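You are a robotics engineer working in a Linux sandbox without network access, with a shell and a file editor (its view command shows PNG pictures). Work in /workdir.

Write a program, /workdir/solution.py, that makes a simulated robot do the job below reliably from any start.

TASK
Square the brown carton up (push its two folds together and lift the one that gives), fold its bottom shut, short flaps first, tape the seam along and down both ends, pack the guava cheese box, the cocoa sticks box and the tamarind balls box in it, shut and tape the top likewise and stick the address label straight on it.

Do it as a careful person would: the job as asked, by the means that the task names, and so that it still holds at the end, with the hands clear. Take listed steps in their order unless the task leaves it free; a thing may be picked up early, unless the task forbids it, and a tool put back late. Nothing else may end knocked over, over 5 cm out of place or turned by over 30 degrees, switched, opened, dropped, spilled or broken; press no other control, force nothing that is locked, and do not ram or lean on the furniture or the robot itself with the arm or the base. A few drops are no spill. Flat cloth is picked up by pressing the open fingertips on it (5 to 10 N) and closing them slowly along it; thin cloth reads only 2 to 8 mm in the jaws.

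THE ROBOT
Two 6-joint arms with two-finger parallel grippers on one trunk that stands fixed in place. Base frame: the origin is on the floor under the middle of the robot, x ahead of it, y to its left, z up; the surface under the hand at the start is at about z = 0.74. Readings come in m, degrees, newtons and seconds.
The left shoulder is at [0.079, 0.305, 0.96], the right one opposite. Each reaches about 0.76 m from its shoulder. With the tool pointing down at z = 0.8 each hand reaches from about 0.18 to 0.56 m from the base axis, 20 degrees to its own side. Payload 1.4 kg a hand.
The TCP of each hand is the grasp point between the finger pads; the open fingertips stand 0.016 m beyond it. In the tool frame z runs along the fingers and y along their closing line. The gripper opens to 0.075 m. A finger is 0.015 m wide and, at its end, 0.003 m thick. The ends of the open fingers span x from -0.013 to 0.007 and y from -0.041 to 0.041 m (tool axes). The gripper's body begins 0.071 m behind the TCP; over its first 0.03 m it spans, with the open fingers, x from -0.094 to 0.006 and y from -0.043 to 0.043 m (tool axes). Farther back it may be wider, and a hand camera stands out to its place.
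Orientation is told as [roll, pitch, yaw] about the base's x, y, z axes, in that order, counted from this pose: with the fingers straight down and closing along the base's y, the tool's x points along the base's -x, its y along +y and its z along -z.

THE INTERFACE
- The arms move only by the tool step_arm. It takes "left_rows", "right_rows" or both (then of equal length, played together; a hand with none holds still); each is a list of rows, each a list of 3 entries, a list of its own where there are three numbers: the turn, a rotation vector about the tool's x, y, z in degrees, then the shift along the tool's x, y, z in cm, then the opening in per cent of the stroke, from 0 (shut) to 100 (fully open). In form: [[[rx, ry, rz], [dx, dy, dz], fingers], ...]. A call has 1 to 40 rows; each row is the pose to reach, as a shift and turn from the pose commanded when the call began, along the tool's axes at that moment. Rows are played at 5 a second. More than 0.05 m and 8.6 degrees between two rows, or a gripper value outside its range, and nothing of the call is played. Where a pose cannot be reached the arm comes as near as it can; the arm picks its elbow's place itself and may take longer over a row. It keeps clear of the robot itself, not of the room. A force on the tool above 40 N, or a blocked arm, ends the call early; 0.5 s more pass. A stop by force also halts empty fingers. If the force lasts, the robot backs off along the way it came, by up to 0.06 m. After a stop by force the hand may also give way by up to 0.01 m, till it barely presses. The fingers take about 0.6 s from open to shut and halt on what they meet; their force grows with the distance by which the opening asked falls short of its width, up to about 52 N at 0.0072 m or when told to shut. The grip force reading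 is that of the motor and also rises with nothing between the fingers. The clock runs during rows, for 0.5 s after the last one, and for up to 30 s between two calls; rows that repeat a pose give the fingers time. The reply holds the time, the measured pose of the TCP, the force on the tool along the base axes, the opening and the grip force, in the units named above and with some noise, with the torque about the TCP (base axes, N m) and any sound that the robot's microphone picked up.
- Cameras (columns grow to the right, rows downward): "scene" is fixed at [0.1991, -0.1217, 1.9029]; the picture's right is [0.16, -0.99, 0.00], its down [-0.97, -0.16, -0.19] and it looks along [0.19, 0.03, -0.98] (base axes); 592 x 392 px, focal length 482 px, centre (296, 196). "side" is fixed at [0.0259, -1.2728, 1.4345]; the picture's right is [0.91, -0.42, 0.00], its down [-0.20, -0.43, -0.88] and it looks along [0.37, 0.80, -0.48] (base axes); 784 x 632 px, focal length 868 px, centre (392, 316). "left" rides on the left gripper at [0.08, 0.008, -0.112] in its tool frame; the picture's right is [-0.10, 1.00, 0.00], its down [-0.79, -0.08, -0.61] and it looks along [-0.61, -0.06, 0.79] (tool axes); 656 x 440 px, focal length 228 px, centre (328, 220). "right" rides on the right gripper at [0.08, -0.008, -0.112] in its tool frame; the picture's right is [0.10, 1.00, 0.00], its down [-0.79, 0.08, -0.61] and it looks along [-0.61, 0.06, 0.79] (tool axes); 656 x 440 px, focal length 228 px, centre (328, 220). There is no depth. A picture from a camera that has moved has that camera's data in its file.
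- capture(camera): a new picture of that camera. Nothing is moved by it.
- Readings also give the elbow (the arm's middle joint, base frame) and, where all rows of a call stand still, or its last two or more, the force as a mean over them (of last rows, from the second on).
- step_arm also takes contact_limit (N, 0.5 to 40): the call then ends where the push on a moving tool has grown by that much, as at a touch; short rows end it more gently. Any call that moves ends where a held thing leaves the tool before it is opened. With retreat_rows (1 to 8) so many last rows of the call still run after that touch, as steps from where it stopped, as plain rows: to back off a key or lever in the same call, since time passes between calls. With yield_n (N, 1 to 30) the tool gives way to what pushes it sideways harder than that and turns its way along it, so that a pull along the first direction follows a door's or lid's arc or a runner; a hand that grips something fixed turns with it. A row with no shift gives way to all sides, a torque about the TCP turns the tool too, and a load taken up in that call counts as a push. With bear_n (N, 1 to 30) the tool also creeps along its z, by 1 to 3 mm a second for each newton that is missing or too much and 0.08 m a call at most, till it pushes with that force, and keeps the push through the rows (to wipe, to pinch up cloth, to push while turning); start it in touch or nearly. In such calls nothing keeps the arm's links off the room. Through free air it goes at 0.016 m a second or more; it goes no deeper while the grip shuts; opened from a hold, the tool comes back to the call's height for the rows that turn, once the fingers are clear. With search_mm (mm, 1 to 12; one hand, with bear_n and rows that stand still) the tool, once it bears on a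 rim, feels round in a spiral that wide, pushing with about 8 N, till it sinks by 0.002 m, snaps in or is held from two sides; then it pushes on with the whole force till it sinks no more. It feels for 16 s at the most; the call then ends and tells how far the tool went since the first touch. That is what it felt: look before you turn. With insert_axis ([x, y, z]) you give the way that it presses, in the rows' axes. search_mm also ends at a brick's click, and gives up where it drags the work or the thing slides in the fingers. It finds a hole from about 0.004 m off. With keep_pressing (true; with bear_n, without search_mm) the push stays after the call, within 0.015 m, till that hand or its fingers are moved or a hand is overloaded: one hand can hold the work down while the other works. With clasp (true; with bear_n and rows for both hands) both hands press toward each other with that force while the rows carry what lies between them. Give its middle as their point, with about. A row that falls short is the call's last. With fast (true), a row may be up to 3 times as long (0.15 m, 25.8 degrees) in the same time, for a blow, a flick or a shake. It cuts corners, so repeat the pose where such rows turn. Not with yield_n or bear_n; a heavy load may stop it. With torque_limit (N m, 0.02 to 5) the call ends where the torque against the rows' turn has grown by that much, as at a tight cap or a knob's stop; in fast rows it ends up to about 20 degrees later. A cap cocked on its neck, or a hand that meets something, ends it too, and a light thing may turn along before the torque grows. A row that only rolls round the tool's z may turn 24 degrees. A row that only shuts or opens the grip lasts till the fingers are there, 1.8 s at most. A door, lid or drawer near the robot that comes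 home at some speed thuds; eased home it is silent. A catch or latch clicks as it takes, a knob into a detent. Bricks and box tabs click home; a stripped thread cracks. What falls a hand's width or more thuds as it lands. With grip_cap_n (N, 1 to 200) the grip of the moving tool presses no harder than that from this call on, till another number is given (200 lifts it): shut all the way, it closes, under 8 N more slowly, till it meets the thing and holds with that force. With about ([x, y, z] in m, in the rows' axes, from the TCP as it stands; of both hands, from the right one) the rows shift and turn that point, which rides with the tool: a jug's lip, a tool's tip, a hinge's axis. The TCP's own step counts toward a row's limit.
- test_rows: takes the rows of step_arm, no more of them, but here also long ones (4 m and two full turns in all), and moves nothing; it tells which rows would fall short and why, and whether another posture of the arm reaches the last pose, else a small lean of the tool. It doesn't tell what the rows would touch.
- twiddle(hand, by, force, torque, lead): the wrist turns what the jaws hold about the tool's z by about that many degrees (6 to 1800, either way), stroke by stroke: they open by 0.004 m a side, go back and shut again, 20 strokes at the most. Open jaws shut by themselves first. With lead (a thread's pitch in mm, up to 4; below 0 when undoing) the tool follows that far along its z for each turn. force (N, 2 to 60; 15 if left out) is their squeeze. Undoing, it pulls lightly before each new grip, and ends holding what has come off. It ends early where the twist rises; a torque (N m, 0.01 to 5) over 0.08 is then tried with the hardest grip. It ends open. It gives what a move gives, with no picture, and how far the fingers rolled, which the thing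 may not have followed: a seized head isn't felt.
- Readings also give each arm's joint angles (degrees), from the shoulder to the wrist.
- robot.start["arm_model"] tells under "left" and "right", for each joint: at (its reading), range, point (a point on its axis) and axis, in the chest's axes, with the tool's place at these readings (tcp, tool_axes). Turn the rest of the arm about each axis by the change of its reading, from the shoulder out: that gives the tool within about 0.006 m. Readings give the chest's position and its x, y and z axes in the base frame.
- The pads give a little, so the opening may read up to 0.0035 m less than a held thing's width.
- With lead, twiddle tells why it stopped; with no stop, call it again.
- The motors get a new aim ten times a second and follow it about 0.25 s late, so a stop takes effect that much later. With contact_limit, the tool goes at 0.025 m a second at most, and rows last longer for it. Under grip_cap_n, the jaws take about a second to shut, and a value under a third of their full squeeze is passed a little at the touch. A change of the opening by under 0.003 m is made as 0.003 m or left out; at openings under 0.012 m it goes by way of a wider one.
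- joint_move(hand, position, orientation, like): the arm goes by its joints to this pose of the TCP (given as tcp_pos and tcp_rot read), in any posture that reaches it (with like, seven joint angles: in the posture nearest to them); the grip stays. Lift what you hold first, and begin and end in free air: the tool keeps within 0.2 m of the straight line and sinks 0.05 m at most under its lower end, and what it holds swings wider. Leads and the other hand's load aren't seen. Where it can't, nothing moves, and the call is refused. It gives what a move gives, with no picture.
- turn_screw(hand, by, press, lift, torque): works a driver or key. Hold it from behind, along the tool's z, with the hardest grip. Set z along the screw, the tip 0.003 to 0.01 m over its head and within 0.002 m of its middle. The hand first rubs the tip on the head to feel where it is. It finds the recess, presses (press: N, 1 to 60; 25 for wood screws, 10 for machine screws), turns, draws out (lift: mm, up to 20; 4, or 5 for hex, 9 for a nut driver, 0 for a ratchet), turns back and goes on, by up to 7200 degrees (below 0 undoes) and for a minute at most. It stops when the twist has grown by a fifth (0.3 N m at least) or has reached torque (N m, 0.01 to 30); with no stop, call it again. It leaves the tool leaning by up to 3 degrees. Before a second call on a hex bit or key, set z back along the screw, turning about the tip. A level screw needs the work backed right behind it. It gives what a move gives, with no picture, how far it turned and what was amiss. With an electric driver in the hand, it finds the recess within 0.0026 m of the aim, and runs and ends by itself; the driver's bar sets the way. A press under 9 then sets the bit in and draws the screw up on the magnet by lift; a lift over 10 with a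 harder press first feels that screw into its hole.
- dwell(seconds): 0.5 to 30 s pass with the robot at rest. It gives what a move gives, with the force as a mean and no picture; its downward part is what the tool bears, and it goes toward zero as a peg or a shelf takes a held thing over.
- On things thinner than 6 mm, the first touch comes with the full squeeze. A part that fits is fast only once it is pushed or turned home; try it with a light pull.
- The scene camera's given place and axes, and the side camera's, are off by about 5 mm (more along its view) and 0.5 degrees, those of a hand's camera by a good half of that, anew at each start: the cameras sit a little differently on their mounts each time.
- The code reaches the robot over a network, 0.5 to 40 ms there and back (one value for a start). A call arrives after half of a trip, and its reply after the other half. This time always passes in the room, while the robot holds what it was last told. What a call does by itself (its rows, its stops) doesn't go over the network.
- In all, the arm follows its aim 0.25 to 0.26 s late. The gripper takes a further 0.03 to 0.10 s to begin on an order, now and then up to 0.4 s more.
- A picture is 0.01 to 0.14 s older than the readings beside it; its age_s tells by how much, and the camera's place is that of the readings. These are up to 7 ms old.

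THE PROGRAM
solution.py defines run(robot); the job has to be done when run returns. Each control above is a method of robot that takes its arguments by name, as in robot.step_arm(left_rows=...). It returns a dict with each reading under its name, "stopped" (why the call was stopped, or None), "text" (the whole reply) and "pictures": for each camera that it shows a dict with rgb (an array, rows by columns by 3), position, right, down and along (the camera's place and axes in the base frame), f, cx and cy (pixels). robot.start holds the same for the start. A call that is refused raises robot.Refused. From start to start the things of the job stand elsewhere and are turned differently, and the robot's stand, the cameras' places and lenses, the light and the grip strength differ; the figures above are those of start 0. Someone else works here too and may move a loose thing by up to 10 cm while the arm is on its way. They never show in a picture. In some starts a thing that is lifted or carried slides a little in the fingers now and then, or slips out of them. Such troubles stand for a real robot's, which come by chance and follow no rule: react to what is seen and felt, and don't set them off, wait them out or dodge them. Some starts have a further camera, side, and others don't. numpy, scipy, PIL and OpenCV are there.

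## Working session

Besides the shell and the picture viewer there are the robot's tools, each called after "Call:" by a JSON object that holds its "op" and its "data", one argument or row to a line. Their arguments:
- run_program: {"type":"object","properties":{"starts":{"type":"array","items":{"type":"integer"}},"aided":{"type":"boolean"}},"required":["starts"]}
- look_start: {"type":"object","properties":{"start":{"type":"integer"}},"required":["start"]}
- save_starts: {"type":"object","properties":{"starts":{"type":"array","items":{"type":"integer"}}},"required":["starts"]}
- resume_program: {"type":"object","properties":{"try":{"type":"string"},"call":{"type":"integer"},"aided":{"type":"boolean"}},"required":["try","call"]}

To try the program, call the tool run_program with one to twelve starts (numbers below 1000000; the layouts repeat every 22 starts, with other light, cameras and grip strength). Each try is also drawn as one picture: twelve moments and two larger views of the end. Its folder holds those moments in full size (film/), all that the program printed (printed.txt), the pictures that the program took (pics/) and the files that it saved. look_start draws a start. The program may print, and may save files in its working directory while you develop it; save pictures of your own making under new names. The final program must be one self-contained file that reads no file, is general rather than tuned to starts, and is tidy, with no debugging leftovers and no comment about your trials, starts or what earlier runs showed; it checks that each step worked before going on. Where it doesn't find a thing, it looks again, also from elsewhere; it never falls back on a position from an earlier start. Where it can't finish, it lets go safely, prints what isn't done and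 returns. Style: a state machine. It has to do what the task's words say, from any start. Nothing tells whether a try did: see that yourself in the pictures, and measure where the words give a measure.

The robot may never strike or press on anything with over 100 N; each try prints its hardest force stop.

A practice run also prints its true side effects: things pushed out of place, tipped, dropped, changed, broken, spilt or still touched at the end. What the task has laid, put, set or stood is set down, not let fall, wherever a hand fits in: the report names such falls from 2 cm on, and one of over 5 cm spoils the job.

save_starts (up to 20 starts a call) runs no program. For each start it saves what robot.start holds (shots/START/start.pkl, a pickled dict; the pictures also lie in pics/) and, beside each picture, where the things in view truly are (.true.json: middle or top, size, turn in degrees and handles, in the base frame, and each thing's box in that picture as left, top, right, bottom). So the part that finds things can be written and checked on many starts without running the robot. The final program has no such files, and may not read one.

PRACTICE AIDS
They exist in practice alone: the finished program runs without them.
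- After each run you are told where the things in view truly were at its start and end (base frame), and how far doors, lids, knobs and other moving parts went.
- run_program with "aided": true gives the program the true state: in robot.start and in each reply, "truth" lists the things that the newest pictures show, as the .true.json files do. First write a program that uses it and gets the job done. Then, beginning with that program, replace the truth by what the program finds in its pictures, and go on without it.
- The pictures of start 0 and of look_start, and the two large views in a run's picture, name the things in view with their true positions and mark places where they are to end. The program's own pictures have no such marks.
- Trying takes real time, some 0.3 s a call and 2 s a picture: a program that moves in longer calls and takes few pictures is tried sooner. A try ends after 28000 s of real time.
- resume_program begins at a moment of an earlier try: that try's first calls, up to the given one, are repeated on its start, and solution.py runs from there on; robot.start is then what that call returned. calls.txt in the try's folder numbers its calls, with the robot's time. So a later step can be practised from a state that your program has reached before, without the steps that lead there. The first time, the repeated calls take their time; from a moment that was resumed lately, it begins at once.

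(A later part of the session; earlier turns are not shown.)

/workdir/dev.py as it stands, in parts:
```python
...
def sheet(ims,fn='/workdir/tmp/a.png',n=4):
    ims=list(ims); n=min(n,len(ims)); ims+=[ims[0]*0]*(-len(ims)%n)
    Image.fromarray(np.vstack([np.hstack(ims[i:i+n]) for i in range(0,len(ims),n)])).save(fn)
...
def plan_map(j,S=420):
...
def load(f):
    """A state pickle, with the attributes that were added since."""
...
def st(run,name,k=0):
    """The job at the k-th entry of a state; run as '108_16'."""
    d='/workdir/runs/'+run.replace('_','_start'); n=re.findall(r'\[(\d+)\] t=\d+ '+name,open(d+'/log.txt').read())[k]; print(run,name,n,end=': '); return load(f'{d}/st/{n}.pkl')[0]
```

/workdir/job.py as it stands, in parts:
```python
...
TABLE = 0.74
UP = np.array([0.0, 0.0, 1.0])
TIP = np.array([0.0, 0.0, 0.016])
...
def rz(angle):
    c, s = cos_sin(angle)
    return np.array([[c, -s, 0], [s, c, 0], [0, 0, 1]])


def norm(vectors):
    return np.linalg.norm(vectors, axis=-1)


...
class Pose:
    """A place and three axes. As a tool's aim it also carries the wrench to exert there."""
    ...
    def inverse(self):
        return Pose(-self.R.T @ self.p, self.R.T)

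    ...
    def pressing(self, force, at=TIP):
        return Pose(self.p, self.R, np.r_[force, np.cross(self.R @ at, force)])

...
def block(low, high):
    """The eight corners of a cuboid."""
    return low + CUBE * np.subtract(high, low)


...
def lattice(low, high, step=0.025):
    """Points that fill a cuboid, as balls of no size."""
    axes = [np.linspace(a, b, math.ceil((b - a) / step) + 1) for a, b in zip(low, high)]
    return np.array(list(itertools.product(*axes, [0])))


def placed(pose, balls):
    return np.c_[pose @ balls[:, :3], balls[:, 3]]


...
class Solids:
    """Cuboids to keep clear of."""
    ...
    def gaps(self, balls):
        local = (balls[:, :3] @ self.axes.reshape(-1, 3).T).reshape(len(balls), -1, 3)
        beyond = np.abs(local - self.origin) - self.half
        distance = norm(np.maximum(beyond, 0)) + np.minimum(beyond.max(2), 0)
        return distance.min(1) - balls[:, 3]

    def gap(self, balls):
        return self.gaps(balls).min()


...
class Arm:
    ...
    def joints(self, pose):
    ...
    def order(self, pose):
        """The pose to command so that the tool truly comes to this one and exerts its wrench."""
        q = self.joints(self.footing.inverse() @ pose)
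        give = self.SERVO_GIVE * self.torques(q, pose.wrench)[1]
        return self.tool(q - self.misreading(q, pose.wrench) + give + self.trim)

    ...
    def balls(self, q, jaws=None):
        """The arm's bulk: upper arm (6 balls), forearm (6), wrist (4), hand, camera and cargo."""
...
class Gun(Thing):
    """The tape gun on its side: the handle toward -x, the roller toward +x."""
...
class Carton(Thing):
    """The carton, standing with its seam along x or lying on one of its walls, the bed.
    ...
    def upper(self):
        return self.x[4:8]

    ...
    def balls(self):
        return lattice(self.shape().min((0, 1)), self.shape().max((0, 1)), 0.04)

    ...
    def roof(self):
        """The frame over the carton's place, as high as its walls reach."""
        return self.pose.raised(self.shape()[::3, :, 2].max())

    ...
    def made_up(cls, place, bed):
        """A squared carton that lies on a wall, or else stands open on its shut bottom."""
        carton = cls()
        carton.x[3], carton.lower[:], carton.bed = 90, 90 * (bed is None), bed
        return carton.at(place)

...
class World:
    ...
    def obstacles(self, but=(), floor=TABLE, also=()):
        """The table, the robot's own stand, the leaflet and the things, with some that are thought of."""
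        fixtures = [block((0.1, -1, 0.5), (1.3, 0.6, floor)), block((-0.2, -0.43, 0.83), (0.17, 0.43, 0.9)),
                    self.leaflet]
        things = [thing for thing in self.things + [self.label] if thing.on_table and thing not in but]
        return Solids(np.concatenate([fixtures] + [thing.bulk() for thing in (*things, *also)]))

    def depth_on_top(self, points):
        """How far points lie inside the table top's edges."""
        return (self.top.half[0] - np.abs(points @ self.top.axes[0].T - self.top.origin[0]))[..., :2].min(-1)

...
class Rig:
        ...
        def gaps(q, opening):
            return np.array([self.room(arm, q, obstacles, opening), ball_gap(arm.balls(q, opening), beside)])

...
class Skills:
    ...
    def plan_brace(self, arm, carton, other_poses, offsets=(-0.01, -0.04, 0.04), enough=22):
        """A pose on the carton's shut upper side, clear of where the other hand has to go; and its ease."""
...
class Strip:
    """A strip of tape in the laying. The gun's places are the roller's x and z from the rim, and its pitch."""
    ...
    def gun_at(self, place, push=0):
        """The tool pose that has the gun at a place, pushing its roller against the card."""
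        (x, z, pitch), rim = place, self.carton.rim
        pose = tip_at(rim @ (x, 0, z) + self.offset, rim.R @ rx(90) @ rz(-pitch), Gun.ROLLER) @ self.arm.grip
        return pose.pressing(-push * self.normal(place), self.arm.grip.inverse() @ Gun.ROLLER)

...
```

```bash
cd /workdir && cat parts/b_arm.py && cat dev.py | head -80
```

```text
# ------------------------------------------------------------------------------ the arms

FULL_OPENING = 0.075
FINGER = np.vstack([[(0, .002, .012, .004), (-.002, .003, 0, .007), (-.004, .005, -.016, .009),
                     (-.024, .005, -.018, .008)],
                    beads((-.006, .011, -.036), (-.04, .011, -.038), .012, 3),
                    beads((-.005, .014, -.056), (-.084, .014, -.058), .012, 4)])
PALM = np.vstack([beads((-.008, y, -.08), (-.08, y, -.08), .014, 4) for y in (-.03, 0, .03)]
                 + [beads((-.044, 0, -.11), (-.044, 0, -.175), .033, 3), [(-.08, 0, -.1, .018)]])
CAMERA = np.array([0.08, 0.0, -0.112])
STALK = np.vstack([beads((0, 0, -.126), (.06, 0, -.123), .009, 5), [(.088, 0, -.122, .021)]])


class Arm:
    """One arm: its kinematics, its calibration and its last readings.

    Joints are yaw, shoulder, elbow, wrist pitch, wrist swing and roll. The calibration x holds
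    the six joints' offsets, the shift and the tilt of the arm's foot, and the shift and the turn
    of the camera on its mount.
    """

    UPPER, FORE, WRIST, HAND, OFFSET, BEND = 0.264, 0.2522, 0.074, 0.1663, 0.0439, 13.76
    LOW = np.array([-148.0, -88, 24, -88, -88, -118])
    HIGH = np.array([148.0, 118, 175, 88, 88, 118])
    SERVO_GIVE = np.array([0.2, 0.2, 0.2, 4.2, 4.2, 4.2])
    GEAR_GIVE = np.array([0.04, 0.04, 0.04, 0.4, 0.4, 0.4])
    GEAR_PLAY = np.array([0, 0, 0, 0.12, 0.12, 0.12])
    LINK_WEIGHTS = np.array([13.7, 9.8, 4.4, 3.9, 5.9])

    def __init__(self, name):
        self.name = name
        self.side = 1 if name == 'left' else -1
        self.base = np.array([0.06, 0.3 * self.side, 0.96])
        self.x = np.zeros(17)
        self.sigma = np.array([0.4, 0.4, 0.4, 0.8, 1.2, 3.0] + [0.003] * 3 + [0.3, 0.8]
                              + [0.003, 0.003, 0.006] + [0.3] * 3)
        self.trim = np.zeros(6)
        self.jaws = FULL_OPENING
        self.load = self.grip = None
        self.reading = self.angles = self.opening = self.force = None
        self.goal = self.sent = None
        self.in_step = False

    def read(self, reply):
        if f'{self.name}_tcp_pos' in reply:
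            turn = Rotation.from_euler('xyz', reply[f'{self.name}_tcp_rot'], degrees=True)
            self.reading = Pose(reply[f'{self.name}_tcp_pos'], turn.as_matrix() @ TOOL_DOWN)
            self.angles = reply[f'{self.name}_joint angles']
            self.opening = reply[f'{self.name}_opening']
            self.force = np.array(reply[f'{self.name}_contact_force'])

    @property
    def cargo(self):
        """The bulk of the thing held, as balls in the tool's frame."""
        return placed(self.grip.inverse(), self.load.balls) if self.load else np.zeros((0, 4))

    def bearing(self, point):
        return heading(point - self.base)

    def upright(self, point):
        """The fingertips on a point of the table, and the tool as upright as the reach allows."""
        dip = np.interp(norm((point - self.base)[:2]), (0.16, 0.26, 0.43, 0.56), (112, 92, 92, 67))
        return tip_at(point, aim(self.bearing(point), dip))

    def joints(self, pose):
        wrist = pose @ (-self.OFFSET, 0, -self.HAND) - self.base
        yaw = heading(wrist)
        R = rz(-yaw) @ pose.R
        pitch = nearest(heading((R[2, 2], R[0, 2])), 120, 360)
        swing = math.degrees(math.asin(np.clip(R[1, 2], -1, 1)))
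        roll = heading((ry(pitch) @ rx(-swing)).T @ R[:, 0])
        c, s = cos_sin(pitch)
        out, up = math.hypot(*wrist[:2]) - 0.02 - self.WRIST * s, wrist[2] - self.WRIST * c
        stretch = (out ** 2 + up ** 2 - self.UPPER ** 2 - self.FORE ** 2) / (2 * self.UPPER * self.FORE)
        bend = math.degrees(math.acos(np.clip(stretch, -1, 1)))
        c, s = cos_sin(bend)
        shoulder = heading((up, out)) - heading((self.UPPER + self.FORE * c, self.FORE * s))
        elbow = bend + self.BEND
        return np.array([yaw, shoulder, elbow, pitch - shoulder - elbow, swing, roll])

    def slack(self, pose):
        """By how many degrees the pose stays within the joints' ranges; those of a straight elbow count less."""
        q = self.joints(pose) - self.x[:6]
        return min(((q - self.LOW) * (1, 1, 0.4, 1, 1, 1)).min(), (self.HIGH - q).min())

    def chain(self, q):
        """The places of shoulder, elbow and both wrist joints, the wrist's axes and the tool."""
        plane = rz(q[0])
        wrist_axes = plane @ ry(q[1] + q[2] + q[3])
        shoulder = self.base + 0.02 * plane[:, 0]
        elbow = shoulder + self.UPPER * plane @ ry(q[1])[:, 2]
        wrist = elbow + self.FORE * plane @ ry(q[1] + q[2] - self.BEND)[:, 2]
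        knuckle = wrist + self.WRIST * wrist_axes[:, 2]
        R = wrist_axes @ rx(-q[4]) @ rz(q[5])
        tool = Pose(knuckle + R @ (self.OFFSET, 0, self.HAND), R)
        return shoulder, elbow, wrist, knuckle, wrist_axes, tool

    def tool(self, q):
        return self.chain(q)[-1]

    def torques(self, q, wrench):
        """The joint torques that bear the links, and those that bear the cargo and the wrench."""
        shoulder, elbow, wrist, knuckle, wrist_axes, tool = self.chain(q)
        axes = np.array([UP] + [wrist_axes[:, 1]] * 3 + [-wrist_axes[:, 0], tool.R[:, 2]])
        pivots = np.array([self.base, shoulder, elbow, wrist, knuckle, knuckle])
        middles = np.array([(shoulder + elbow) / 2, (elbow + wrist) / 2, (wrist + knuckle) / 2,
                            knuckle + 0.02 * axes[5], knuckle + 0.08 * axes[5]])
        rise = np.cross(axes[:, None], middles - pivots[:, None])[..., 2]
        loads = np.cross(axes, tool.p - pivots) @ wrench[:3] + axes @ wrench[3:]
        if self.load:
            loads += self.load.weight * np.cross(axes, tool @ self.cargo[:, :3].mean(0) - pivots)[:, 2]
        return np.triu(rise, -1) @ self.LINK_WEIGHTS, loads

    def misreading(self, q, wrench):
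        """True joint angles less read ones."""
        torque = sum(self.torques(q, wrench))
        return self.x[:6] - self.GEAR_GIVE * torque - self.GEAR_PLAY * np.tanh(torque / 0.05)

    @property
    def footing(self):
        """What takes a pose of the arm as drawn to that of the arm as mounted."""
        return Pose(self.base + self.x[6:9], rx(self.x[9]) @ ry(self.x[10])) @ Pose(-self.base)

    def order(self, pose):
        """The pose to command so that the tool truly comes to this one and exerts its wrench."""
        q = self.joints(self.footing.inverse() @ pose)
        give = self.SERVO_GIVE * self.torques(q, pose.wrench)[1]
        return self.tool(q - self.misreading(q, pose.wrench) + give + self.trim)

    @property
    def pose(self):
        """Where the tool truly is."""
        q = self.joints(self.reading)
        return self.footing @ self.tool(q + self.misreading(q, self.goal.wrench))

    @property
    def lag(self):
        """By how much the fingertips fall short of their goal."""
        return self.goal @ TIP - self.pose @ TIP

    def balls(self, q, jaws=None):
        """The arm's bulk: upper arm (6 balls), forearm (6), wrist (4), hand, camera and cargo."""
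        shoulder, elbow, wrist, knuckle, wrist_axes, tool = self.chain(q)
        finger = FINGER + (0, (self.jaws if jaws is None else jaws) / 2, 0, 0)
        hand = np.vstack([PALM, finger, finger * (1, -1, 1, 1), STALK, self.cargo])
        hump = elbow - 0.06 * rz(q[0]) @ ry(q[1] + q[2])[:, 0]
        motor = -wrist_axes[:, 0]
        return np.vstack([beads(shoulder, elbow, 0.045, 6),
                          beads(hump, (5 * wrist + hump) / 6, 0.053, 6),
                          beads(wrist, (wrist + knuckle) / 2, 0.04, 2),
                          beads(knuckle + 0.045 * motor, knuckle + 0.072 * motor, 0.035, 2),
                          placed(tool, hand)])

    def bulk(self, pose, jaws=None):
        """The arm's balls at a pose: where they truly are, and where the robot's control takes them to be."""
        ordered = self.balls(self.joints(self.order(pose)), jaws) + (0, 0, 0, 0.004)
        return np.vstack([self.balls(self.joints(pose), jaws), ordered[:len(ordered) - len(self.cargo)]])
import sys,glob,pickle,os,time; sys.path.insert(0,'/workdir')
import job
from job import *
from PIL import Image
np.set_printoptions(suppress=True,linewidth=220,precision=3)
def overlay(v,things,scale=1,at=None,half=0.2,px=360):
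    im=v.rgb.copy(); off=np.zeros(2)
    if at is not None:
        c,d=v.project(np.array(at,float)); r=min(v.focal*half/max(d,0.05),300); scale=px/(2*r); off=c-r
        im=cv2.warpAffine(im,np.c_[np.eye(2)*scale,-off*scale],(px,px),flags=cv2.INTER_CUBIC)
    for t in things:
        B=t.blocks() if hasattr(t,'blocks') else t; m=np.zeros(im.shape[:2],np.uint8)
        for p,d in zip(*v.project(B)):
            if d.min()>0.02: cv2.fillConvexPoly(m,cv2.convexHull((((p-off)*scale)*16).astype(np.int32)),1,shift=4)
        cv2.drawContours(im,cv2.findContours(m,cv2.RETR_LIST,cv2.CHAIN_APPROX_NONE)[0],-1,(0,255,255),1)
    return im
def sheet(ims,fn='/workdir/tmp/a.png',n=4):
    ims=list(ims); n=min(n,len(ims)); ims+=[ims[0]*0]*(-len(ims)%n)
    Image.fromarray(np.vstack([np.hstack(ims[i:i+n]) for i in range(0,len(ims),n)])).save(fn)
def true_xy(T,w):
    out={}
    for th,k in[(w.gun,'red tape gun'),(w.label,'address label'),(w.carton,'brown carton')]+[(b,b.name) for b in w.boxes]:
        if k in T:
            t=T[k]; P=Pose(t['centre'],rz(t['yaw']))
            if th is w.carton: P=P@Pose((0.07,0,0))
            if th is w.label: P=P.turned(rz(90))
            out[th]=np.r_[P.p[:2],P.yaw]
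    return out
def errs(T,w):
    return ' '.join(f"{th.name[:4]}({(th.x[0]-x[0])*1e3:.0f},{(th.x[1]-x[1])*1e3:.0f},{nearest(th.x[2]-x[2],0,180 if th in w.boxes else 360):.1f})" for th,x in true_xy(T,w).items())
def compliance(a,P,at=TIP):
    return np.array([(a.order(P.pressing(f,at))@at-a.order(P.pressing(-f,at))@at)/2*1e3 for f in np.eye(3)]).T
def plan_map(j,S=420):
    w=j.world; im=np.full((int(S*0.85),int(S*1.3),3),255,np.uint8)
    uv=lambda p:np.c_[(0.5-p[:,1])*S,(0.85-p[:,0])*S].astype(np.int32)
    def d(B,c):
        for b in B: cv2.polylines(im,[cv2.convexHull(uv(np.asarray(b)))],True,c,1)
    t=w.top; d([(block(-t.half[0],t.half[0])+t.origin[0])@t.axes[0]],(0,160,0)); d([w.leaflet],(0,0,0)); d(j.zones or [],(200,200,255)); d([block((-0.2,-0.42,0.84),(0.15,0.42,0.89))],(120,120,120))
    for th,c in zip(w.things+[w.label],((150,90,30),(255,0,0),(60,60,60),(255,100,160),(255,140,0),(0,160,0),(0,0,255))):
        if th.on_table: d(th.bulk(),c)
    return im
def load(f):
    """A state pickle, with the attributes that were added since."""
    j,*rest=pickle.load(open(f,'rb'))
    class R: start=pickle.load(open('/workdir/shots/0/start.pkl','rb'))
    n=Job(R)
    for a,b in zip(*[[k,k.rig,k.world,k.label,*k.rig.arms,*k.world.things] for k in(j,n)]):
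        for key,v in vars(b).items(): vars(a).setdefault(key,v)
    if j.gun.home is None: j.gun.home=j.gun.pose
    if isinstance(j.gun.home,Pose): j.gun.home=np.r_[j.gun.home.p[:2],j.gun.home.yaw]
    return j,*rest
def classes(v):
    v=copy.copy(v); v.rgb=(np.array([(120,170,110),(170,120,60),(255,140,0),(255,130,170),(220,0,0),(0,110,0),(90,90,90),(0,0,255),(255,255,255)])[v.colour]*(1-0.6*v.robot[...,None])).astype(np.uint8); return v
def show(items,half=0.12,px=250,n=6):
    """items: 'run_start:call'; pictures and colour classes with the thing as it is fitted now"""
    ims=[]
    for it in items:
        r,c=it.split(':'); w,t,views,T=pickle.load(open(f'/workdir/runs/{r.replace("_","_start")}/im/{int(c):04d}.pkl','rb')); ok=w.locate(t,views)
        print(it,t.name,ok,t.x[:3],[round(outline_match(w.evidence(t,[v])),2) for v in views])
        ims+=[overlay(u,[t],at=t.blocks().mean((0,1)),half=half,px=px) for v in views for u in(v,classes(v))]
    sheet(ims,n=n)
def st(run,name,k=0):
    """The job at the k-th entry of a state; run as '108_16'."""
    d='/workdir/runs/'+run.replace('_','_start'); n=re.findall(r'\[(\d+)\] t=\d+ '+name,open(d+'/log.txt').read())[k]; print(run,name,n,end=': '); return load(f'{d}/st/{n}.pkl')[0]
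```

```bash
cd /workdir && S=33 N=200 W=170 I="t=|reach|brown|roll" ./G 136 | head -70
```

```text
== runs/136_start33
[0] t=0 survey the table
[47] t=84 lay out the work
[47] t=84 make room
[117] t=199 make room
[155] t=248 make room
[156] t=248 slide the flat carton into reach
 [160] brown .96 [.421 -.274] -76.4 | [.419 -.27 .746] None w2.0 b 0 0 -0 0 top 0 0 -0 0
 [170] brown .97 [.354 -.315] -78.0 | [.353 -.31 .746] -78.0 w2.0 b 0 0 -0 0 top 0 0 -0 0
 [174] brown .96 [.353 -.315] -78.2 | [.353 -.31 .746] None w2.0 b 0 0 -0 0 top 0 0 -0 0
 [180] brown .95 [.357 -.333] -88.2 | [.355 -.329 .746] None w2.0 b 0 0 -0 0 top 0 0 -0 0
 [183] brown .96 [.356 -.332] -88.0 | [.355 -.329 .746] None w2.0 b _ 0 -0 0 top 0 0 -0 0
 [189] brown .97 [.347 -.327] -101.8 | [.345 -.323 .746] None w2.0 b _ 0 -0 0 top 0 0 -0 0
 [192] brown .95 [.344 -.327] -102.2 | [.345 -.323 .746] None w2.0 b 0 0 _ 0 top 0 0 -0 0
 [198] brown .94 [.34 -.342] -108.8 | [.338 -.337 .746] None w2.0 b 0 0 _ 0 top 0 -0 -0 0
 [202] brown .95 [.341 -.341] -108.5 | [.338 -.337 .746] None w2.0 b 0 0 -0 0 top 0 -0 -0 0
 [209] brown .96 [.36 -.318] -108.2 | [.358 -.315 .746] None w2.0 b 0 0 -0 0 top 0 0 -0 0
[209] t=308 square the carton up
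 [217] brown .97 [.359 -.32] -108.4 | [.358 -.315 .746] -108.0 w2.0 b 0 0 -0 0 top 0 0 -0 0
 [241] brown .80 [.39 -.213] -106.3 | [.389 -.209 .814] -106.0 w91.8 b 0 0 -0 0 top 0 _ -0 0
 [241] brown .80 [.39 -.213] -106.3 | [.389 -.209 .814] -106.0 w91.8 b 0 0 -0 0 top 0 _ -0 0
 [245] brown .82 [.39 -.213] -106.1 | [.389 -.209 .814] -106.0 w91.8 b 0 0 -0 0 top 0 _ -0 0
 [255] brown .65 [.38 -.247] -105.8 | [.381 -.239 .813] -105.0 w87.5 b 0 0 -0 0 top 0 _ -0 0
[255] t=398 stand it on its top
 [261] brown .81 [.381 -.243] -105.4 | [.381 -.239 .814] -105.0 w87.5 b 0 0 -0 0 top 0 0 _ 0
 [275] brown .82 [.388 -.141] -89.1 | [.388 -.139 .861] -88.0 w89.7 b 0 0 -0 -1 top 0 1 0 _
 [280] brown .87 [.389 -.141] -89.0 | [.388 -.139 .862] -88.0 w89.7 b 0 0 -0 -1 top 0 1 _ 0
 [294] brown .83 [.382 -.134] -89.9 | [.381 -.13 .861] -89.0 w89.6 b 0 1 -0 -1 top 0 1 0 _
[294] t=458 fold the bottom shut
 [302] brown .89 [.382 -.135] -89.3 | [.381 -.13 .861] -89.0 w89.6 b 0 1 -0 -1 top 0 _ 0 1
 [313] brown .89 [.382 -.137] -89.9 | [.38 -.133 .862] -89.0 w89.6 b 91 1 90 -1 top 0 2 _ 0
 [346] brown .84 [.382 -.141] -87.1 | [.379 -.136 .861] -87.0 w88.7 b 88 51 87 42 top 0 2 0 _
[346] t=538 tape the bottom
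 [364] brown .89 [.381 -.14] -87.2 | [.379 -.136 .861] -87.0 w88.7 b 88 51 87 42 top 0 2 _ _
 [381] roll [-0 0 0] 3 of 3 seat -0 .5
 [402] roll [-0 0 -0] 6 of 6 seat 1 .9
 [428] roll [-0 0 -1] 6 of 6 seat 2 1.1
 [443] roll [-0 1 -1] 3 of 3 seat 2 .9
[448] t=672 put the tape gun down
[456] t=686 lay the carton on its end
 [461] brown .73 [.384 -.141] -88.1 | [.382 -.137 .862] -87.0 w_ b 90 90 90 90 top 0 -1 0 2
 [493] brown .79 [.318 -.136] 159.8 | [.316 -.132 .849] 160.0 w_ b 90 90 90 90 top 1 -0 12 -1
[493] t=793 stand it on its bottom
 [499] brown .94 [.316 -.136] 159.8 | [.316 -.132 .849] 160.0 w89.2 b _ 90 90 90 top 1 -0 12 -1
 [513] brown .71 [.389 -.125] -88.6 | [.388 -.122 .792] 91.0 w89.2 b 90 90 90 _ top 1 -0 12 -1
[513] t=828 pack the first box
 [530] brown .87 [.389 -.124] -89.7 | [.388 -.122 .792] 91.0 w89.2 b 90 90 _ 90 top 1 -0 12 -1
[536] t=863 pack the second box
 [552] brown .84 [.389 -.125] -89.7 | [.388 -.123 .792] 91.0 w89.2 b _ 90 90 90 top 1 -0 12 -1
[558] t=890 pack the third box
 again: the tamarind balls box has been brought within reach
[581] t=920 pack the third box
 [599] brown .82 [.388 -.122] -89.9 | [.388 -.12 .792] 91.0 w89.2 b 90 90 90 _ top 1 -0 9 -1
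[608] t=958 fold the top shut
 [616] brown .82 [.388 -.123] -89.6 | [.388 -.12 .792] 91.0 w89.2 b 90 90 90 _ top 1 -0 9 -1
 [627] brown .88 [.39 -.124] -89.5 | [.388 -.12 .792] 91.0 w_ b 90 90 90 90 top 88 -0 90 -1
 [660] brown .90 [.387 -.126] -88.4 | [.385 -.121 .792] 92.0 w89.2 b 90 90 90 _ top 87 50 87 42
[660] t=1041 tape the top
 [678] brown .95 [.386 -.125] -88.5 | [.385 -.121 .792] 92.0 w89.2 b _ _ 90 90 top 87 50 87 42
 [695] roll [0 -0 0] 3 of 3 seat -0 .3
 [716] roll [0 -0 -2] 6 of 6 seat 2 1.5
 [742] roll [0 -0 -3] 6 of 6 seat 2 1.5
 [753] right hand out of reach, approached as far as the arm can: row 2 (row 2: the arm would meet the robot's body; short by .004 m and .0 degrees)
 [754] right hand out of reach, approached as far as the arm can: row 3 (row 3: the arm would meet the robot's body; short by .006 m and 1.0 degrees)
 [755] right hand out of reach, approached as far as the arm can: row 1 (row 1: the arm would meet the robot's body; short by .011 m and 4.0 degrees)
 [755] roll [-0 3 -3] 2 of 3 seat 2 1.2
 TROUBLE: right hand out of reach, approached as far as the arm can: row 1 (row 1: the arm would meet the robot's body; short by .011 m and 4.0 degrees) ['tape:2253', 'ro
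While trying to tape the top: right hand out of reach, approached as far as the arm can: row 1 (row 1: the arm would meet the robot's body; short by .011 m and 4.0 degree
[774] t=1193 tape the top
 [792] brown .96 [.387 -.147] -90.2 | None 90.0 w89.2 b _ _ _ _ top 90 90 90 90
```

```bash
cd /workdir && cat > _t.py <<'EOF'
from dev import *
j=st('136_33','tape the top'); print(j.bench.p, j.bench.yaw)
r=j.right; r.load=j.gun; r.grip=Gun.GRIP; j.gun.on_table=False
s=Strip.__new__(Strip); s.rig,s.carton,s.arm,s.offset=j.rig,j.carton,r,np.zeros(3)
plate=Solids([block((-0.2,-0.42,0.84),(0.15,0.42,0.89))])
for z in (-0.006,-0.02,-0.03,-0.04,-0.046):
  for pitch in (12,20,28):
    P=s.gun_at((-s.END,z,pitch),5.5)
    b=r.balls(r.joints(r.order(P))); g=plate.gaps(b); k=g[3:].argmin()+3
    print(z,pitch,k,b[k],round(g[k]*1e3), r.joints(r.order(P)).round(), (r.order(P).p-P.p)*1e3)
import subprocess
for f in sorted(glob.glob('runs/13[0-6]_start*/log.txt'))+sorted(glob.glob('runs/12*_start*/log.txt')):
    d=f.split('/')[1].replace('_start','_')
    try:
        k=st(d,'make room'); print(k.bench.p[:2], k.squaring_place.p[:2], round(k.squaring_place.yaw))
    except Exception as e: pass
sheet([plan_map(j)])
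EOF
python3 _t.py
```

```text
136_33 tape the top 660: [ 0.385 -0.13   0.74 ] -90.0
-0.006 12 12 [0.184 0.137 0.928 0.04 ] 11 [ 74.  63.  79. -50. -78. -80.] [-16.438 -11.174  10.36 ]
-0.006 20 12 [0.184 0.124 0.957 0.04 ] 35 [ 74.  56.  84. -49. -78. -73.] [-16.055 -12.218   9.604]
-0.006 28 12 [0.184 0.107 0.983 0.04 ] 59 [ 73.  50.  90. -47. -77. -65.] [-15.604 -13.385   8.667]
-0.02 12 12 [0.184 0.138 0.914 0.04 ] 2 [ 74.  65.  78. -52. -78. -80.] [-16.551 -11.025  10.129]
-0.02 20 12 [0.184 0.124 0.943 0.04 ] 23 [ 74.  58.  84. -50. -78. -73.] [-16.167 -12.072   9.365]
-0.02 28 12 [0.184 0.107 0.969 0.04 ] 46 [ 73.  52.  90. -50. -77. -65.] [-15.716 -13.244   8.421]
-0.03 12 12 [0.184 0.138 0.904 0.04 ] -3 [ 74.  66.  77. -53. -78. -80.] [-16.633 -10.926   9.968]
-0.03 20 12 [0.184 0.124 0.933 0.04 ] 14 [ 74.  60.  84. -52. -78. -73.] [-16.249 -11.974   9.198]
-0.03 28 12 [0.184 0.107 0.959 0.04 ] 37 [ 73.  53.  90. -51. -77. -65.] [-15.799 -13.151   8.248]
-0.04 12 11 [0.177 0.115 0.927 0.053] -7 [ 74.  68.  77. -54. -78. -80.] [-16.717 -10.831   9.811]
-0.04 20 12 [0.184 0.124 0.922 0.04 ] 7 [ 74.  61.  83. -53. -78. -73.] [-16.333 -11.882   9.034]
-0.04 28 12 [0.184 0.107 0.949 0.04 ] 28 [ 73.  54.  90. -52. -77. -65.] [-15.883 -13.065   8.079]
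-0.046 12 11 [0.178 0.115 0.921 0.053] -11 [ 74.  69.  76. -54. -78. -80.] [-16.768 -10.777   9.718]
-0.046 20 12 [0.184 0.124 0.916 0.04 ] 3 [ 74.  62.  83. -54. -78. -73.] [-16.384 -11.83    8.937]
-0.046 28 12 [0.184 0.107 0.943 0.04 ] 23 [ 73.  55.  90. -53. -77. -65.] [-15.935 -13.015   7.979]
132_27 make room 47: [ 0.425 -0.11 ] [ 0.415 -0.15 ] -101
136_32 make room 47: [ 0.425 -0.11 ] [ 0.425 -0.13 ] -97
136_33 make room 47: [ 0.385 -0.13 ] [ 0.385 -0.25 ] -109
136_34 make room 47: [ 0.425 -0.11 ] [ 0.435 -0.11 ] -93
136_35 make room 47: [ 0.425 -0.11 ] [ 0.425 -0.13 ] -97
136_36 make room 47: [ 0.425 -0.18 ] [ 0.385 -0.26 ] -109
136_38 make room 47: [ 0.425 -0.11 ] [ 0.405 -0.16 ] -105
136_39 make room 47: [ 0.425 -0.11 ] [ 0.435 -0.11 ] -93
136_40 make room 47: [ 0.395 -0.11 ] [ 0.375 -0.25 ] -109
136_43 make room 47: [ 0.425 -0.11 ] [ 0.415 -0.18 ] -101
136_52 make room 47: [ 0.425 -0.11 ] [ 0.435 -0.1  ] -93
```

View /workdir/tmp/a.png

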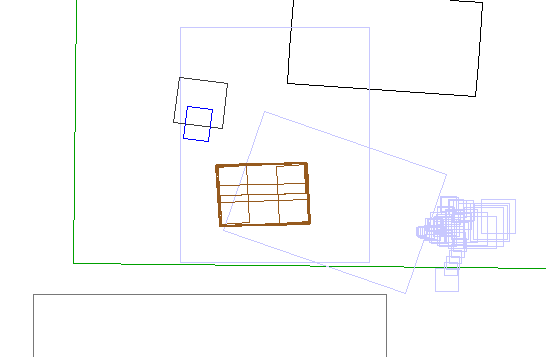

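```bash
cd /workdir && cat parts/c_things.py && cat D && cat dry.py | head -90
```

```text
# ------------------------------------------------------------------------------ the things

class Thing:
    """A thing on the table, made of cuboids. x begins with its place and yaw."""

    period, thinnest = 180, 0.01

    def __init__(self, name, colours, parts=None):
        self.name, self.colours, self.parts = name, colours, parts
        self.x = np.zeros(3)
        self.sigma = np.array([0.03, 0.03, 15.0])
        self.on_table = self.handled = False
        self.home = None

    @property
    def pose(self):
        return Pose((self.x[0], self.x[1], TABLE), rz(self.x[2]))

    def put(self, pose):
        self.x[:3] = *pose.p[:2], pose.yaw

    def shape(self):
        return self.parts

    def blocks(self):
        return self.pose @ self.shape()

    def bulk(self):
        """The cuboids that the arms keep clear of."""
        return self.blocks()


class Box(Thing):
    HANG = 0.036

    def __init__(self, name, colours, size, weight=0.0):
        length, width, height = self.size = size
        self.weight, self.jaws = weight, width + 0.022
        self.balls = np.vstack([beads(((height - length) / 2, y, height / 2), ((length - height) / 2, y, height / 2),
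                                      height / 2, 4) for y in ((height - width) / 2, (width - height) / 2)])
        corners = block((-length / 2, -width / 2, 0), (length / 2, width / 2, height))
        super().__init__(name, colours, corners[None])

    def grip(self, turn, shift, lean, cant, raised_for=0):
        """A tool pose across the box, leaning along it and canted to one side."""
        height = 0.021 + 0.0006 * max(abs(cant), abs(raised_for))
        return Pose(R=rz(turn)) @ Pose((shift, 0, height), rx(cant) @ aim(0, 90 - lean))

    def end_grip(self, turn):
        """A tool pose at one end, such that the other end hangs down when the tool is upright."""
        reach, height = self.size[0] - 0.02, self.size[2] - 0.014
        lean = math.degrees((self.HANG - height) / reach)
        return Pose(R=rz(turn)) @ tip_at((self.size[0] / 2 - reach, 0, height), aim(0, 90 - lean))


class Gun(Thing):
    """The tape gun on its side: the handle toward -x, the roller toward +x."""

    period = 360
    MIDDLE = 0.029
    HUB = np.array([0.038, 0.0075, 0])
    CORE = disc(HUB, 0.0355, 0.055, 0.056)
    ROLLER = np.array([0.1415, -0.0505, MIDDLE])
    RADIUS = 0.012
    GRIP = Pose((-0.04, -0.017, 0.024), aim(180, 90))
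    SLIDING_GRIPS = [Pose((x, -0.017, 0.028), aim(0, dip)) for x, dip in ((-0.08, 90), (-0.07, 75), (-0.11, 90), (-0.1, 65))]
    weight, jaws = 3.5, 0.05
    BALLS = np.vstack([beads((-0.14, -0.017, MIDDLE), (-0.03, -0.017, MIDDLE), 0.019, 5),
                       beads((0.1, -0.03, MIDDLE), (0.135, -0.046, MIDDLE), 0.022, 2)])

    def __init__(self):
        handle = block((-0.153, -0.027, 0.013), (-0.02, -0.008, 0.045))
        self.balls = np.vstack([self.BALLS] + [(*(self.HUB + rz(60 * k) @ (0.03, 0, self.MIDDLE)), 0.025)
                                               for k in range(6)])
        super().__init__('tape gun', {'red': 1, 'orange': 1, 'pink': 0.8, 'card': 0.8},
                         np.array([handle, *disc(self.HUB, 0.054, 0.004, 0.054)]))

    def bulk(self):
        head = block((0.08, -0.063, 0), (0.154, 0, 0.056))
        return self.pose @ np.array([head, self.parts[0], *self.parts[1::2]])


class Label(Thing):
    """The white part of the label. The end that stands out from the feeder lies toward -x."""

    SHEET = block((-0.045, -0.03, -0.0002), (0.033, 0.03, 0.0002))
    balls = lattice((-0.045, -0.03, -0.01), (0.045, 0.03, 0))
    weight, jaws, thinnest = 0, 0.03, -math.inf

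    def __init__(self):
        super().__init__('address label', {'white': 1})
        self.sigma = np.array([0.003, 0.003, 1.0])
        self.stance = Pose(0.075 * UP)

    def shape(self):
        return self.stance @ self.SHEET[None]

    @staticmethod
    def tipped(angle, x):
        """The sheet's frame with its free end raised by an angle, about a line across it."""
        return tip_at((x, 0, 0), ry(angle), (x, 0, 0))

    @staticmethod
    def grip(slant, roll):
        """A tool pose with the fingers flat on the free end."""
        return tip_at((-0.027 - abs(slant) * 1e-4, -slant * 2e-4, 0), aim(slant, 0, roll))


class Carton(Thing):
    """The carton, standing with its seam along x or lying on one of its walls, the bed.

    x holds the place and the yaw, the angle between the front and the left wall, and the angles
    by which the four upper and the four lower flaps are folded in. Of a lying carton, the upper
    flaps are those toward -y.
    """

    LENGTH, WIDTH, HEIGHT, FLAP, CARD = 0.21, 0.14, 0.101, 0.0713, 0.0036
    LEFT, FRONT, RIGHT, BACK = range(4)

    def __init__(self):
        super().__init__('brown carton', {'card': 1, 'orange': 0.8})
        self.x = np.r_[0, 0, 0, 2.0, np.zeros(8)]
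        self.sigma = np.r_[self.sigma, np.zeros(9)]
        self.bed, self.filled = self.FRONT, False

    @property
    def corner(self):
        return self.x[3]

    @property
    def upper(self):
        return self.x[4:8]

    @property
    def lower(self):
        return self.x[8:]

    def stance(self):
        """The frame in the middle of the four walls, seen from the carton's place on the table."""
        if self.bed is not None:
            frame = self.wall(self.bed)[0]
            return Pose((0, 0, self.CARD / 2 - frame.p @ frame.R[:, 0]), rx(90) @ rz(90) @ frame.R.T)
        legs = self.FLAP * np.cos(np.radians(self.lower[1::2])).max()
        return Pose((0, 0, self.HEIGHT / 2 + max(legs, self.CARD)))

    @property
    def middle(self):
        return self.pose @ self.stance()

    @property
    def balls(self):
        return lattice(self.shape().min((0, 1)), self.shape().max((0, 1)), 0.04)

    @property
    def rim(self):
        return self.middle @ Pose(self.HEIGHT / 2 * UP)

    @property
    def roof(self):
        """The frame over the carton's place, as high as its walls reach."""
        return self.pose.raised(self.shape()[::3, :, 2].max())

    @property
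    def base(self):
        """The middle of the wall that a lying carton rests on."""
        return self.pose @ Pose((-self.WIDTH / 2 * cos_sin(self.corner)[0], 0, 0))

    def shear(self, corner):
        """Note that the lying carton's walls have been swung to this angle."""
        self.put(self.base @ Pose((self.WIDTH / 2 * cos_sin(corner)[0], 0, 0)))
        self.x[3] = corner

    @classmethod
    def made_up(cls, place, bed):
        """A squared carton that lies on a wall, or else stands open on its shut bottom."""
        carton = cls()
        carton.x[3], carton.lower[:], carton.bed = 90, 90 * (bed is None), bed
        return carton.at(place)

    def at(self, place):
        """The carton as it is, but on another place."""
        moved = copy.deepcopy(self)
        moved.put(place)
        return moved

    def tumbled(self, bed):
        """The carton stood up, or else laid on a wall with its lower flaps named the upper ones."""
        after = copy.deepcopy(self)
        after.bed = bed
        if self.bed is None and bed is not None:
            after.x[3:] = 180 - self.corner, *self.lower[[0, 3, 2, 1]], *self.upper[[0, 3, 2, 1]]
        return after

    def name_sides(self, yaw):
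        """Name the walls of the standing carton so that its yaw comes nearest to this one."""
        if abs(nearest(self.x[2], yaw, 360) - yaw) > 90:
            self.x[4:] = *np.roll(self.upper, 2), *np.roll(self.lower, 2)
        self.x[2] = nearest(self.x[2], yaw)

    def wall(self, k):
        """A wall's frame (x inward, z along the tube) in the middle's, and its half sizes."""
        c, s = cos_sin(self.corner)
        sign = 1 if k in (self.RIGHT, self.BACK) else -1
        if k % 2:
            frame = Pose(sign * self.WIDTH / 2 * np.array([c, s, 0]), rz(90 * k))
            halves = self.LENGTH / 2, self.HEIGHT / 2
        else:
            frame = Pose((sign * self.LENGTH / 2, 0, 0), rz(90 * k + self.corner - 90))
            halves = self.WIDTH / 2, self.HEIGHT / 2 - self.CARD
        return frame @ Pose((-self.CARD / 2, 0, 0)), *halves

    def flap(self, k, angle):
        """The frame of an upper flap at an angle: on its hinge, x inward, z toward its edge."""
        frame, _, height = self.wall(k)
        return self.middle @ frame @ Pose(height * UP, ry(angle))

    def shape(self):
        stance, half, parts = self.stance(), self.CARD / 2, []
        for k in range(4):
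            frame, width, height = self.wall(k)
            frame = stance @ frame
            flap = block((-half, 0.002 - width, 0), (half, width - 0.002, self.FLAP))
            parts += [frame @ block((-half, -width - half, -height), (half, width + half, height)),
                      frame @ Pose(height * UP, ry(self.upper[k])) @ flap,
                      frame @ Pose(-height * UP, ry(180 - self.lower[k])) @ flap]
        return np.array(parts)
#!/bin/bash
# D [stop] : dry run of all layouts (env LAY)
for n in ${LAY:-$(seq -w 0 21)}; do echo $n; done | OMP_NUM_THREADS=1 OPENBLAS_NUM_THREADS=1 xargs -P2 -I{} python3 -c "import dry; dry.go('syn/{}.pkl','lay out the work','$1' or None,False)" 2>&1 | sort | tr -d "'" | cut -c1-${W:-260}
"""Kinematic dry run from a state pickle: python3 dry.py runs/X/st/N.pkl [first state] [stop]"""
import sys,traceback
from dev import *
def fake(j):
    rig=j.rig; worst={}
    def play(s,paths,**o):
        n=len(next(iter(paths.values()))); j.clock+=n/5+0.5; j.calls+=1
        where=next(f'{t.name}:{t.lineno}' for t in traceback.extract_stack()[::-1] if t.filename.endswith('job.py') and not hasattr(Rig,t.name) and t.name not in('close_in',))
        O=s.world.obstacles([j.carton],TABLE-0.005); C=Solids(j.carton.bulk())
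        def note(k,v,lim):
            if v<lim: worst[where,k]=min(round(v,1),worst.get((where,k),99))
        for i in range(n):
            B={}
            for a in s.arms:
                if a in paths:
                    P,a.jaws=paths[a][i]; o_=a.order(P)
                    note(a.name+' step',min(50-1e3*norm(o_.p-a.sent.p),8.6-norm(a.sent.turn_to(o_))),0); a.goal=P; a.sent=o_; a.reading=a.order(P.moved(0))
                    q=a.joints(o_); note(a.name+' slack',min((q-a.LOW).min(),(a.HIGH-q).min()),1); r=1e3*s.room(a,a.joints(P),O)
                    if r<-1.5 and not where.startswith('take'): b=a.balls(a.joints(P)); k=O.gaps(b[3:]).argmin()+3; note(f'{a.name[0]} ball{k} '+min([(Solids(t.bulk()).gap(b[k:k+1]),t.name[:5]) for t in s.world.things[1:]+[s.world.label] if t.on_table]+[(0.001,f'x{b[k,0]:.1f}')])[1],r,0)
                B[a]=a.balls(a.joints(a.goal))
            note('arms',1e3*ball_gap(*B.values()),2)
        if where.startswith('roll'): s.heard.append('rip')
        if where.startswith('cut') and (a.goal@a.grip.inverse()).R[2,0]<-0.77: s.heard.append('snap')
        for a in paths: a.opening=a.jaws or j.fake_opening(a,where)
    Arm.pose=property(lambda a:a.goal.moved(0)); Rig.play=play; Rig.get_in_step=lambda s,a:None; Rig.look=lambda s,o:None; Job.peek=lambda *a,**k:None; job.log=lambda *a:None
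    Skills.find=lambda s,t,*a:[]; World.locate_label=World.locate=lambda *a:True; Job.measure_corner=lambda s:[s.face(a,s.carton.base.p+0.07*UP) for a in rig.arms]
    Seat.measure=Skills.seems_moved=Skills.take_stock=Rig.call=lambda *a,**k:None; World.shows_packed=lambda *a:True; World.see_label=staticmethod(lambda e,v:e.moved(0)); Job.measure_long_flaps=lambda s:(s.look_over(),s.carton.upper[1::2])[1]
    Skills.find=lambda s,t,*a:setattr(t,'handled',False) or []
    j.fake_opening=lambda a,where:0.02 if a.load is j.gun else 0.045 if where.startswith('take') or a.load else 0.002
    j.clock=j.calls=0; j.notes=[]; ch=Skills.plan_haul
    def cho(*a):
        r=ch(*a)
        if r[0] and len(a[-1])>24: pl,l,h=r[0]; d=(h.start@h.pinch.pose).R[:,2]; j.notes.append(f"<{h.arm.name[0]} ti{h.tilt} dip{-np.degrees(np.arcsin(d[2])):.0f} e{h.ease:.0f},{r[1]:.0f} t{nearest(pl.yaw-j.bench.yaw,0,360):.0f} b{1e2*norm(pl.p-j.bench.p):.0f} l{l*100:.0f}>")
        return r
    if os.environ.get('HAUL'): Skills.plan_haul=cho
    for n in('slide_gun','carry_box','push_into_reach','drag_box','pack'):
        def wrap(n=n,f=getattr(Job,n)): setattr(Job,n,lambda s,*a:(j.notes.append({'carry_box':'b','drag_carton':'D'*(len(a)>1),'pack':'p'}.get(n,n)),f(s,*a))[1])
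        wrap()
    sg=Job.slide_gun
    def sg1(s,*a):
        P=s.gun.pose; sg(s,*a); j.notes.append(f'{1e2*norm(P.p-s.gun.pose.p):.0f}cm,{P.turn_to(s.gun.pose)[2]:.0f}')
    Job.slide_gun=sg1; c0=job.choose
    def c1(o,e,what,*a):
        r=c0(o,e,what,*a)
        if what=='take the label': j.notes.append(str(r).replace(' ',''))
        return r
    job.choose=c1
    return worst
def go(f,first=None,stop=None,verbose=True):
    j,name,n,T=load(f); worst=fake(j); names=[s[0] for s in STATES]; out=[]
    for name,fn,*args in STATES[names.index(first or name):]:
        if name==stop: break
        if os.environ.get('SKIP') and 3<=names.index(name)<names.index('pack the first box'): s=Carton.made_up(j.bench,None); j.carton.x,j.carton.bed=s.x,None; continue
        t=time.time(); c=j.clock
        try:
            for _ in range(6):
                try: fn(j,*args); break
                except Moved as e: pass
            else: raise Trouble('endless')
        except Exception as e: out.append(f'  TROUBLE {name}: {e} {[(t.name,t.lineno) for t in traceback.extract_tb(e.__traceback__)[1:-1]]}'); break
        if verbose or time.time()-t>45: out.append(f'  {name}: cpu {time.time()-t:.0f} sim {j.clock-c:.0f}')
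    print(f[-6:-4],*[f'{p.p[0]:.2f},{p.p[1]:.2f},{p.yaw:.0f}' for p in(j.bench,j.squaring_place) if p],f'{j.clock:.0f}s',*filter(None,j.notes),*out,*[f'  {k} {v}' for k,v in worst.items()],sep='\n' if verbose else ' ')
    return j
if __name__=='__main__':
    fs=[a for a in sys.argv[1:] if a.endswith('.pkl')]
    for f in fs: go(f,*[a for a in sys.argv[1:] if a not in fs],verbose=len(fs)==1)
```

```bash
cd /workdir && cat > _t.py <<'EOF'
from dev import *
j=st('136_33','tape the top'); print(j.bench.p, j.bench.yaw)
r=j.right; l=j.left; r.load=j.gun; r.grip=Gun.GRIP; j.gun.on_table=False; r.jaws=0.019
s=Strip.__new__(Strip); s.rig,s.carton,s.arm,s.offset=j.rig,j.carton,r,np.zeros(3)
j.carton.upper[:]=90
for x,y,yaw in ((.386,-.125,-88.5),(.386,-.175,-92),(.425,-.18,-90),(.425,-.11,-90),(.405,-.16,-90)):
  for p in (12,21):
    j.carton.x[:3]=x,y,yaw
    W=[(-s.END,-0.006,9),(-s.END,-0.046,p)]
    others=[s.gun_at(np.add(W[0],(-0.014,0,0)))]+[s.gun_at(w,5.5) for w in W]
    P,e=j.plan_brace(l,j.carton,others,offsets=(-0.01,-0.04,-0.07,0.04))
    A=l.balls(l.joints(l.order(P.pressing(-15*UP))),0.02); out=[]
    for o in others:
        B=r.balls(r.joints(r.order(o)))[:-len(r.cargo)]; d=norm(A[:,None,:3]-B[:,:3])-A[:,3:]-B[:,3]; i,k=np.unravel_index(d.argmin(),d.shape); out.append((int(i),int(k),round(d.min()*1e3)))
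    print(x,y,p,round(e),(j.carton.roof.inverse()@(P@TIP)),l.joints(P).round(),out)
EOF
python3 _t.py
```

```text
136_33 tape the top 660: [ 0.385 -0.13   0.74 ] -90.0
0.386 -0.125 12 13 [-0.04 -0.03  0.  ] [-53.  34.  91.  30.  11. -41.] [(2, 15, 22), (9, 7, 23), (9, 6, 25)]
0.386 -0.125 21 11 [-0.04 -0.03  0.  ] [-53.  34.  91.  30.  11. -41.] [(2, 15, 22), (9, 7, 23), (9, 7, 19)]
0.386 -0.175 12 7 [-0.04  -0.045  0.   ] [-52.  46.  69.  42. -17.  14.] [(8, 7, 17), (8, 7, 15), (8, 6, 16)]
0.386 -0.175 21 6 [-0.01 -0.03  0.  ] [-52.  46.  74.  29. -13. -20.] [(8, 7, 17), (8, 7, 15), (8, 7, 15)]
0.425 -0.18 12 4 [-0.04 -0.03  0.  ] [-50.  50.  62.  51. -23.  97.] [(8, 7, 16), (8, 7, 14), (8, 6, 17)]
0.425 -0.18 21 4 [-0.04 -0.03  0.  ] [-50.  50.  62.  51. -23.  97.] [(8, 7, 16), (8, 7, 14), (8, 7, 14)]
0.425 -0.11 12 15 [-0.04  -0.045  0.   ] [-49.  34.  90.  29.   9. -37.] [(10, 7, 37), (10, 7, 29), (59, 9, 30)]
0.425 -0.11 21 14 [-0.04 -0.03  0.  ] [-48.  36.  87.  30.   8. -36.] [(9, 7, 45), (9, 7, 37), (9, 7, 29)]
0.405 -0.16 12 8 [-0.04 -0.03  0.  ] [-50.  43.  75.  45. -23.  97.] [(8, 7, 28), (8, 7, 25), (8, 6, 28)]
0.405 -0.16 21 7 [-0.01 -0.03  0.  ] [-49.  46.  73.  30. -14. -18.] [(3, 15, 20), (59, 59, 19), (59, 59, 15)]
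```

```bash
cd /workdir && cat > _t.py <<'EOF'
from dev import *
box = lattice((-0.11, -0.135, 0), (0.11, 0.135, 0.15))
ims=[]
for n in range(22):
    j=load(f'syn/{n:02d}.pkl')[0]; w=j.world
    standing = w.obstacles([j.carton, j.gun, *w.boxes], floor=TABLE - 0.1)
    def room(x,y):
        place=Pose((x,y,TABLE),rz(-90)); return min(1000 * standing.gap(placed(place, box)) - 12, 1000 * w.depth_on_top(place.p) - 90)
    if room(.425,-.11)<8:
        print(n,'feeder',w.feeder.x)
        for x in (.435,.425,.415,.405,.395,.385): print('  ',x,[round(room(x,y)) for y in np.arange(-.05,-.2,-.01)])
        j.carton.x[:]=Carton.made_up(Pose((.425,-.11,TABLE),rz(-90)),None).x; j.carton.bed=None
        ims.append(plan_map(j,330))
sheet(ims,n=4)
EOF
python3 _t.py; grep -h "meet" runs/1[0-3]?_start*/log.txt | grep -v -E "TROUBLE|While" | wc -l;  grep -c "meet" runs/1[0-3]?_start*/log.txt | grep -v ":0"
```

```text
0 feeder [  0.642   0.006 -12.842]
   0.435 [-12, -12, -12, -12, -12, -12, -12, -9, -1, -1, -2, 3, 11, 20, 30, 40]
   0.425 [-12, -12, -12, -12, -12, -12, -12, -7, 3, 9, 8, 10, 17, 25, 33, 43]
   0.415 [-10, -12, -9, -11, -10, -10, -12, -4, 6, 15, 18, 20, 24, 31, 39, 47]
   0.405 [0, -2, 0, -1, -2, 0, -3, 0, 8, 18, 27, 29, 33, 38, 45, 53]
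   0.395 [10, 7, 8, 8, 7, 9, 7, 9, 14, 22, 31, 39, 42, 45, 44, 44]
   0.385 [19, 17, 18, 18, 17, 19, 17, 18, 22, 29, 35, 35, 35, 35, 34, 34]
11 feeder [ 0.602  0.029 -6.   ]
   0.435 [-33, -34, -33, -34, -34, -33, -34, -28, -18, -8, 1, 11, 21, 31, 41, 51]
   0.425 [-24, -24, -25, -24, -25, -23, -24, -25, -17, -7, 2, 12, 22, 32, 42, 52]
   0.415 [-16, -14, -15, -16, -15, -16, -14, -16, -16, -6, 4, 13, 23, 33, 43, 53]
   0.405 [-12, -12, -12, -12, -12, -12, -7, -6, -7, -4, 5, 15, 24, 34, 44, 54]
   0.395 [-12, -12, -12, -12, -12, -12, -6, 4, 3, 4, 10, 18, 27, 37, 46, 56]
   0.385 [-12, -12, -12, -12, -12, -12, -5, 5, 13, 14, 18, 24, 32, 40, 49, 59]
14 feeder [ 0.578  0.024 36.998]
   0.435 [-37, -37, -37, -37, -37, -37, -37, -37, -31, -25, -18, -12, -5, 5, 15, 25]
   0.425 [-37, -37, -37, -37, -37, -37, -35, -29, -23, -17, -12, -8, 0, 8, 17, 27]
   0.415 [-37, -37, -37, -37, -37, -33, -27, -21, -15, -12, -12, -12, -4, 6, 16, 26]
   0.405 [-37, -34, -34, -37, -31, -25, -19, -13, -12, -12, -12, -5, 1, 8, 17, 27]
   0.395 [-32, -26, -28, -29, -23, -17, -12, -12, -12, -12, -12, -11, -3, 6, 16, 26]
   0.385 [-24, -18, -22, -21, -15, -12, -12, -12, -12, -12, -12, -9, -3, 6, 16, 26]
18 feeder [ 0.644 -0.004 -1.   ]
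   0.435 [-12, -12, -12, -12, -12, -12, -12, -12, -12, -12, -4, 6, 10, 12, 17, 25]
   0.425 [-12, -12, -12, -12, -12, -12, -12, -12, -12, -12, -4, 6, 16, 21, 25, 31]
   0.415 [-6, -6, -6, -6, -6, -6, -6, -6, -6, -6, -2, 7, 16, 26, 34, 39]
   0.405 [4, 4, 4, 4, 4, 4, 4, 4, 4, 4, 5, 12, 20, 29, 38, 48]
   0.395 [14, 14, 14, 14, 14, 14, 14, 14, 14, 14, 15, 19, 26, 34, 42, 51]
   0.385 [24, 24, 24, 24, 24, 24, 24, 24, 24, 24, 24, 28, 33, 40, 48, 56]
34
runs/104_start7/log.txt:7
runs/104_start9/log.txt:1
runs/106_start12/log.txt:2
runs/107_start12/log.txt:5
runs/108_start16/log.txt:12
runs/108_start17/log.txt:5
runs/108_start19/log.txt:4
runs/109_start16/log.txt:1
runs/136_start33/log.txt:20
```

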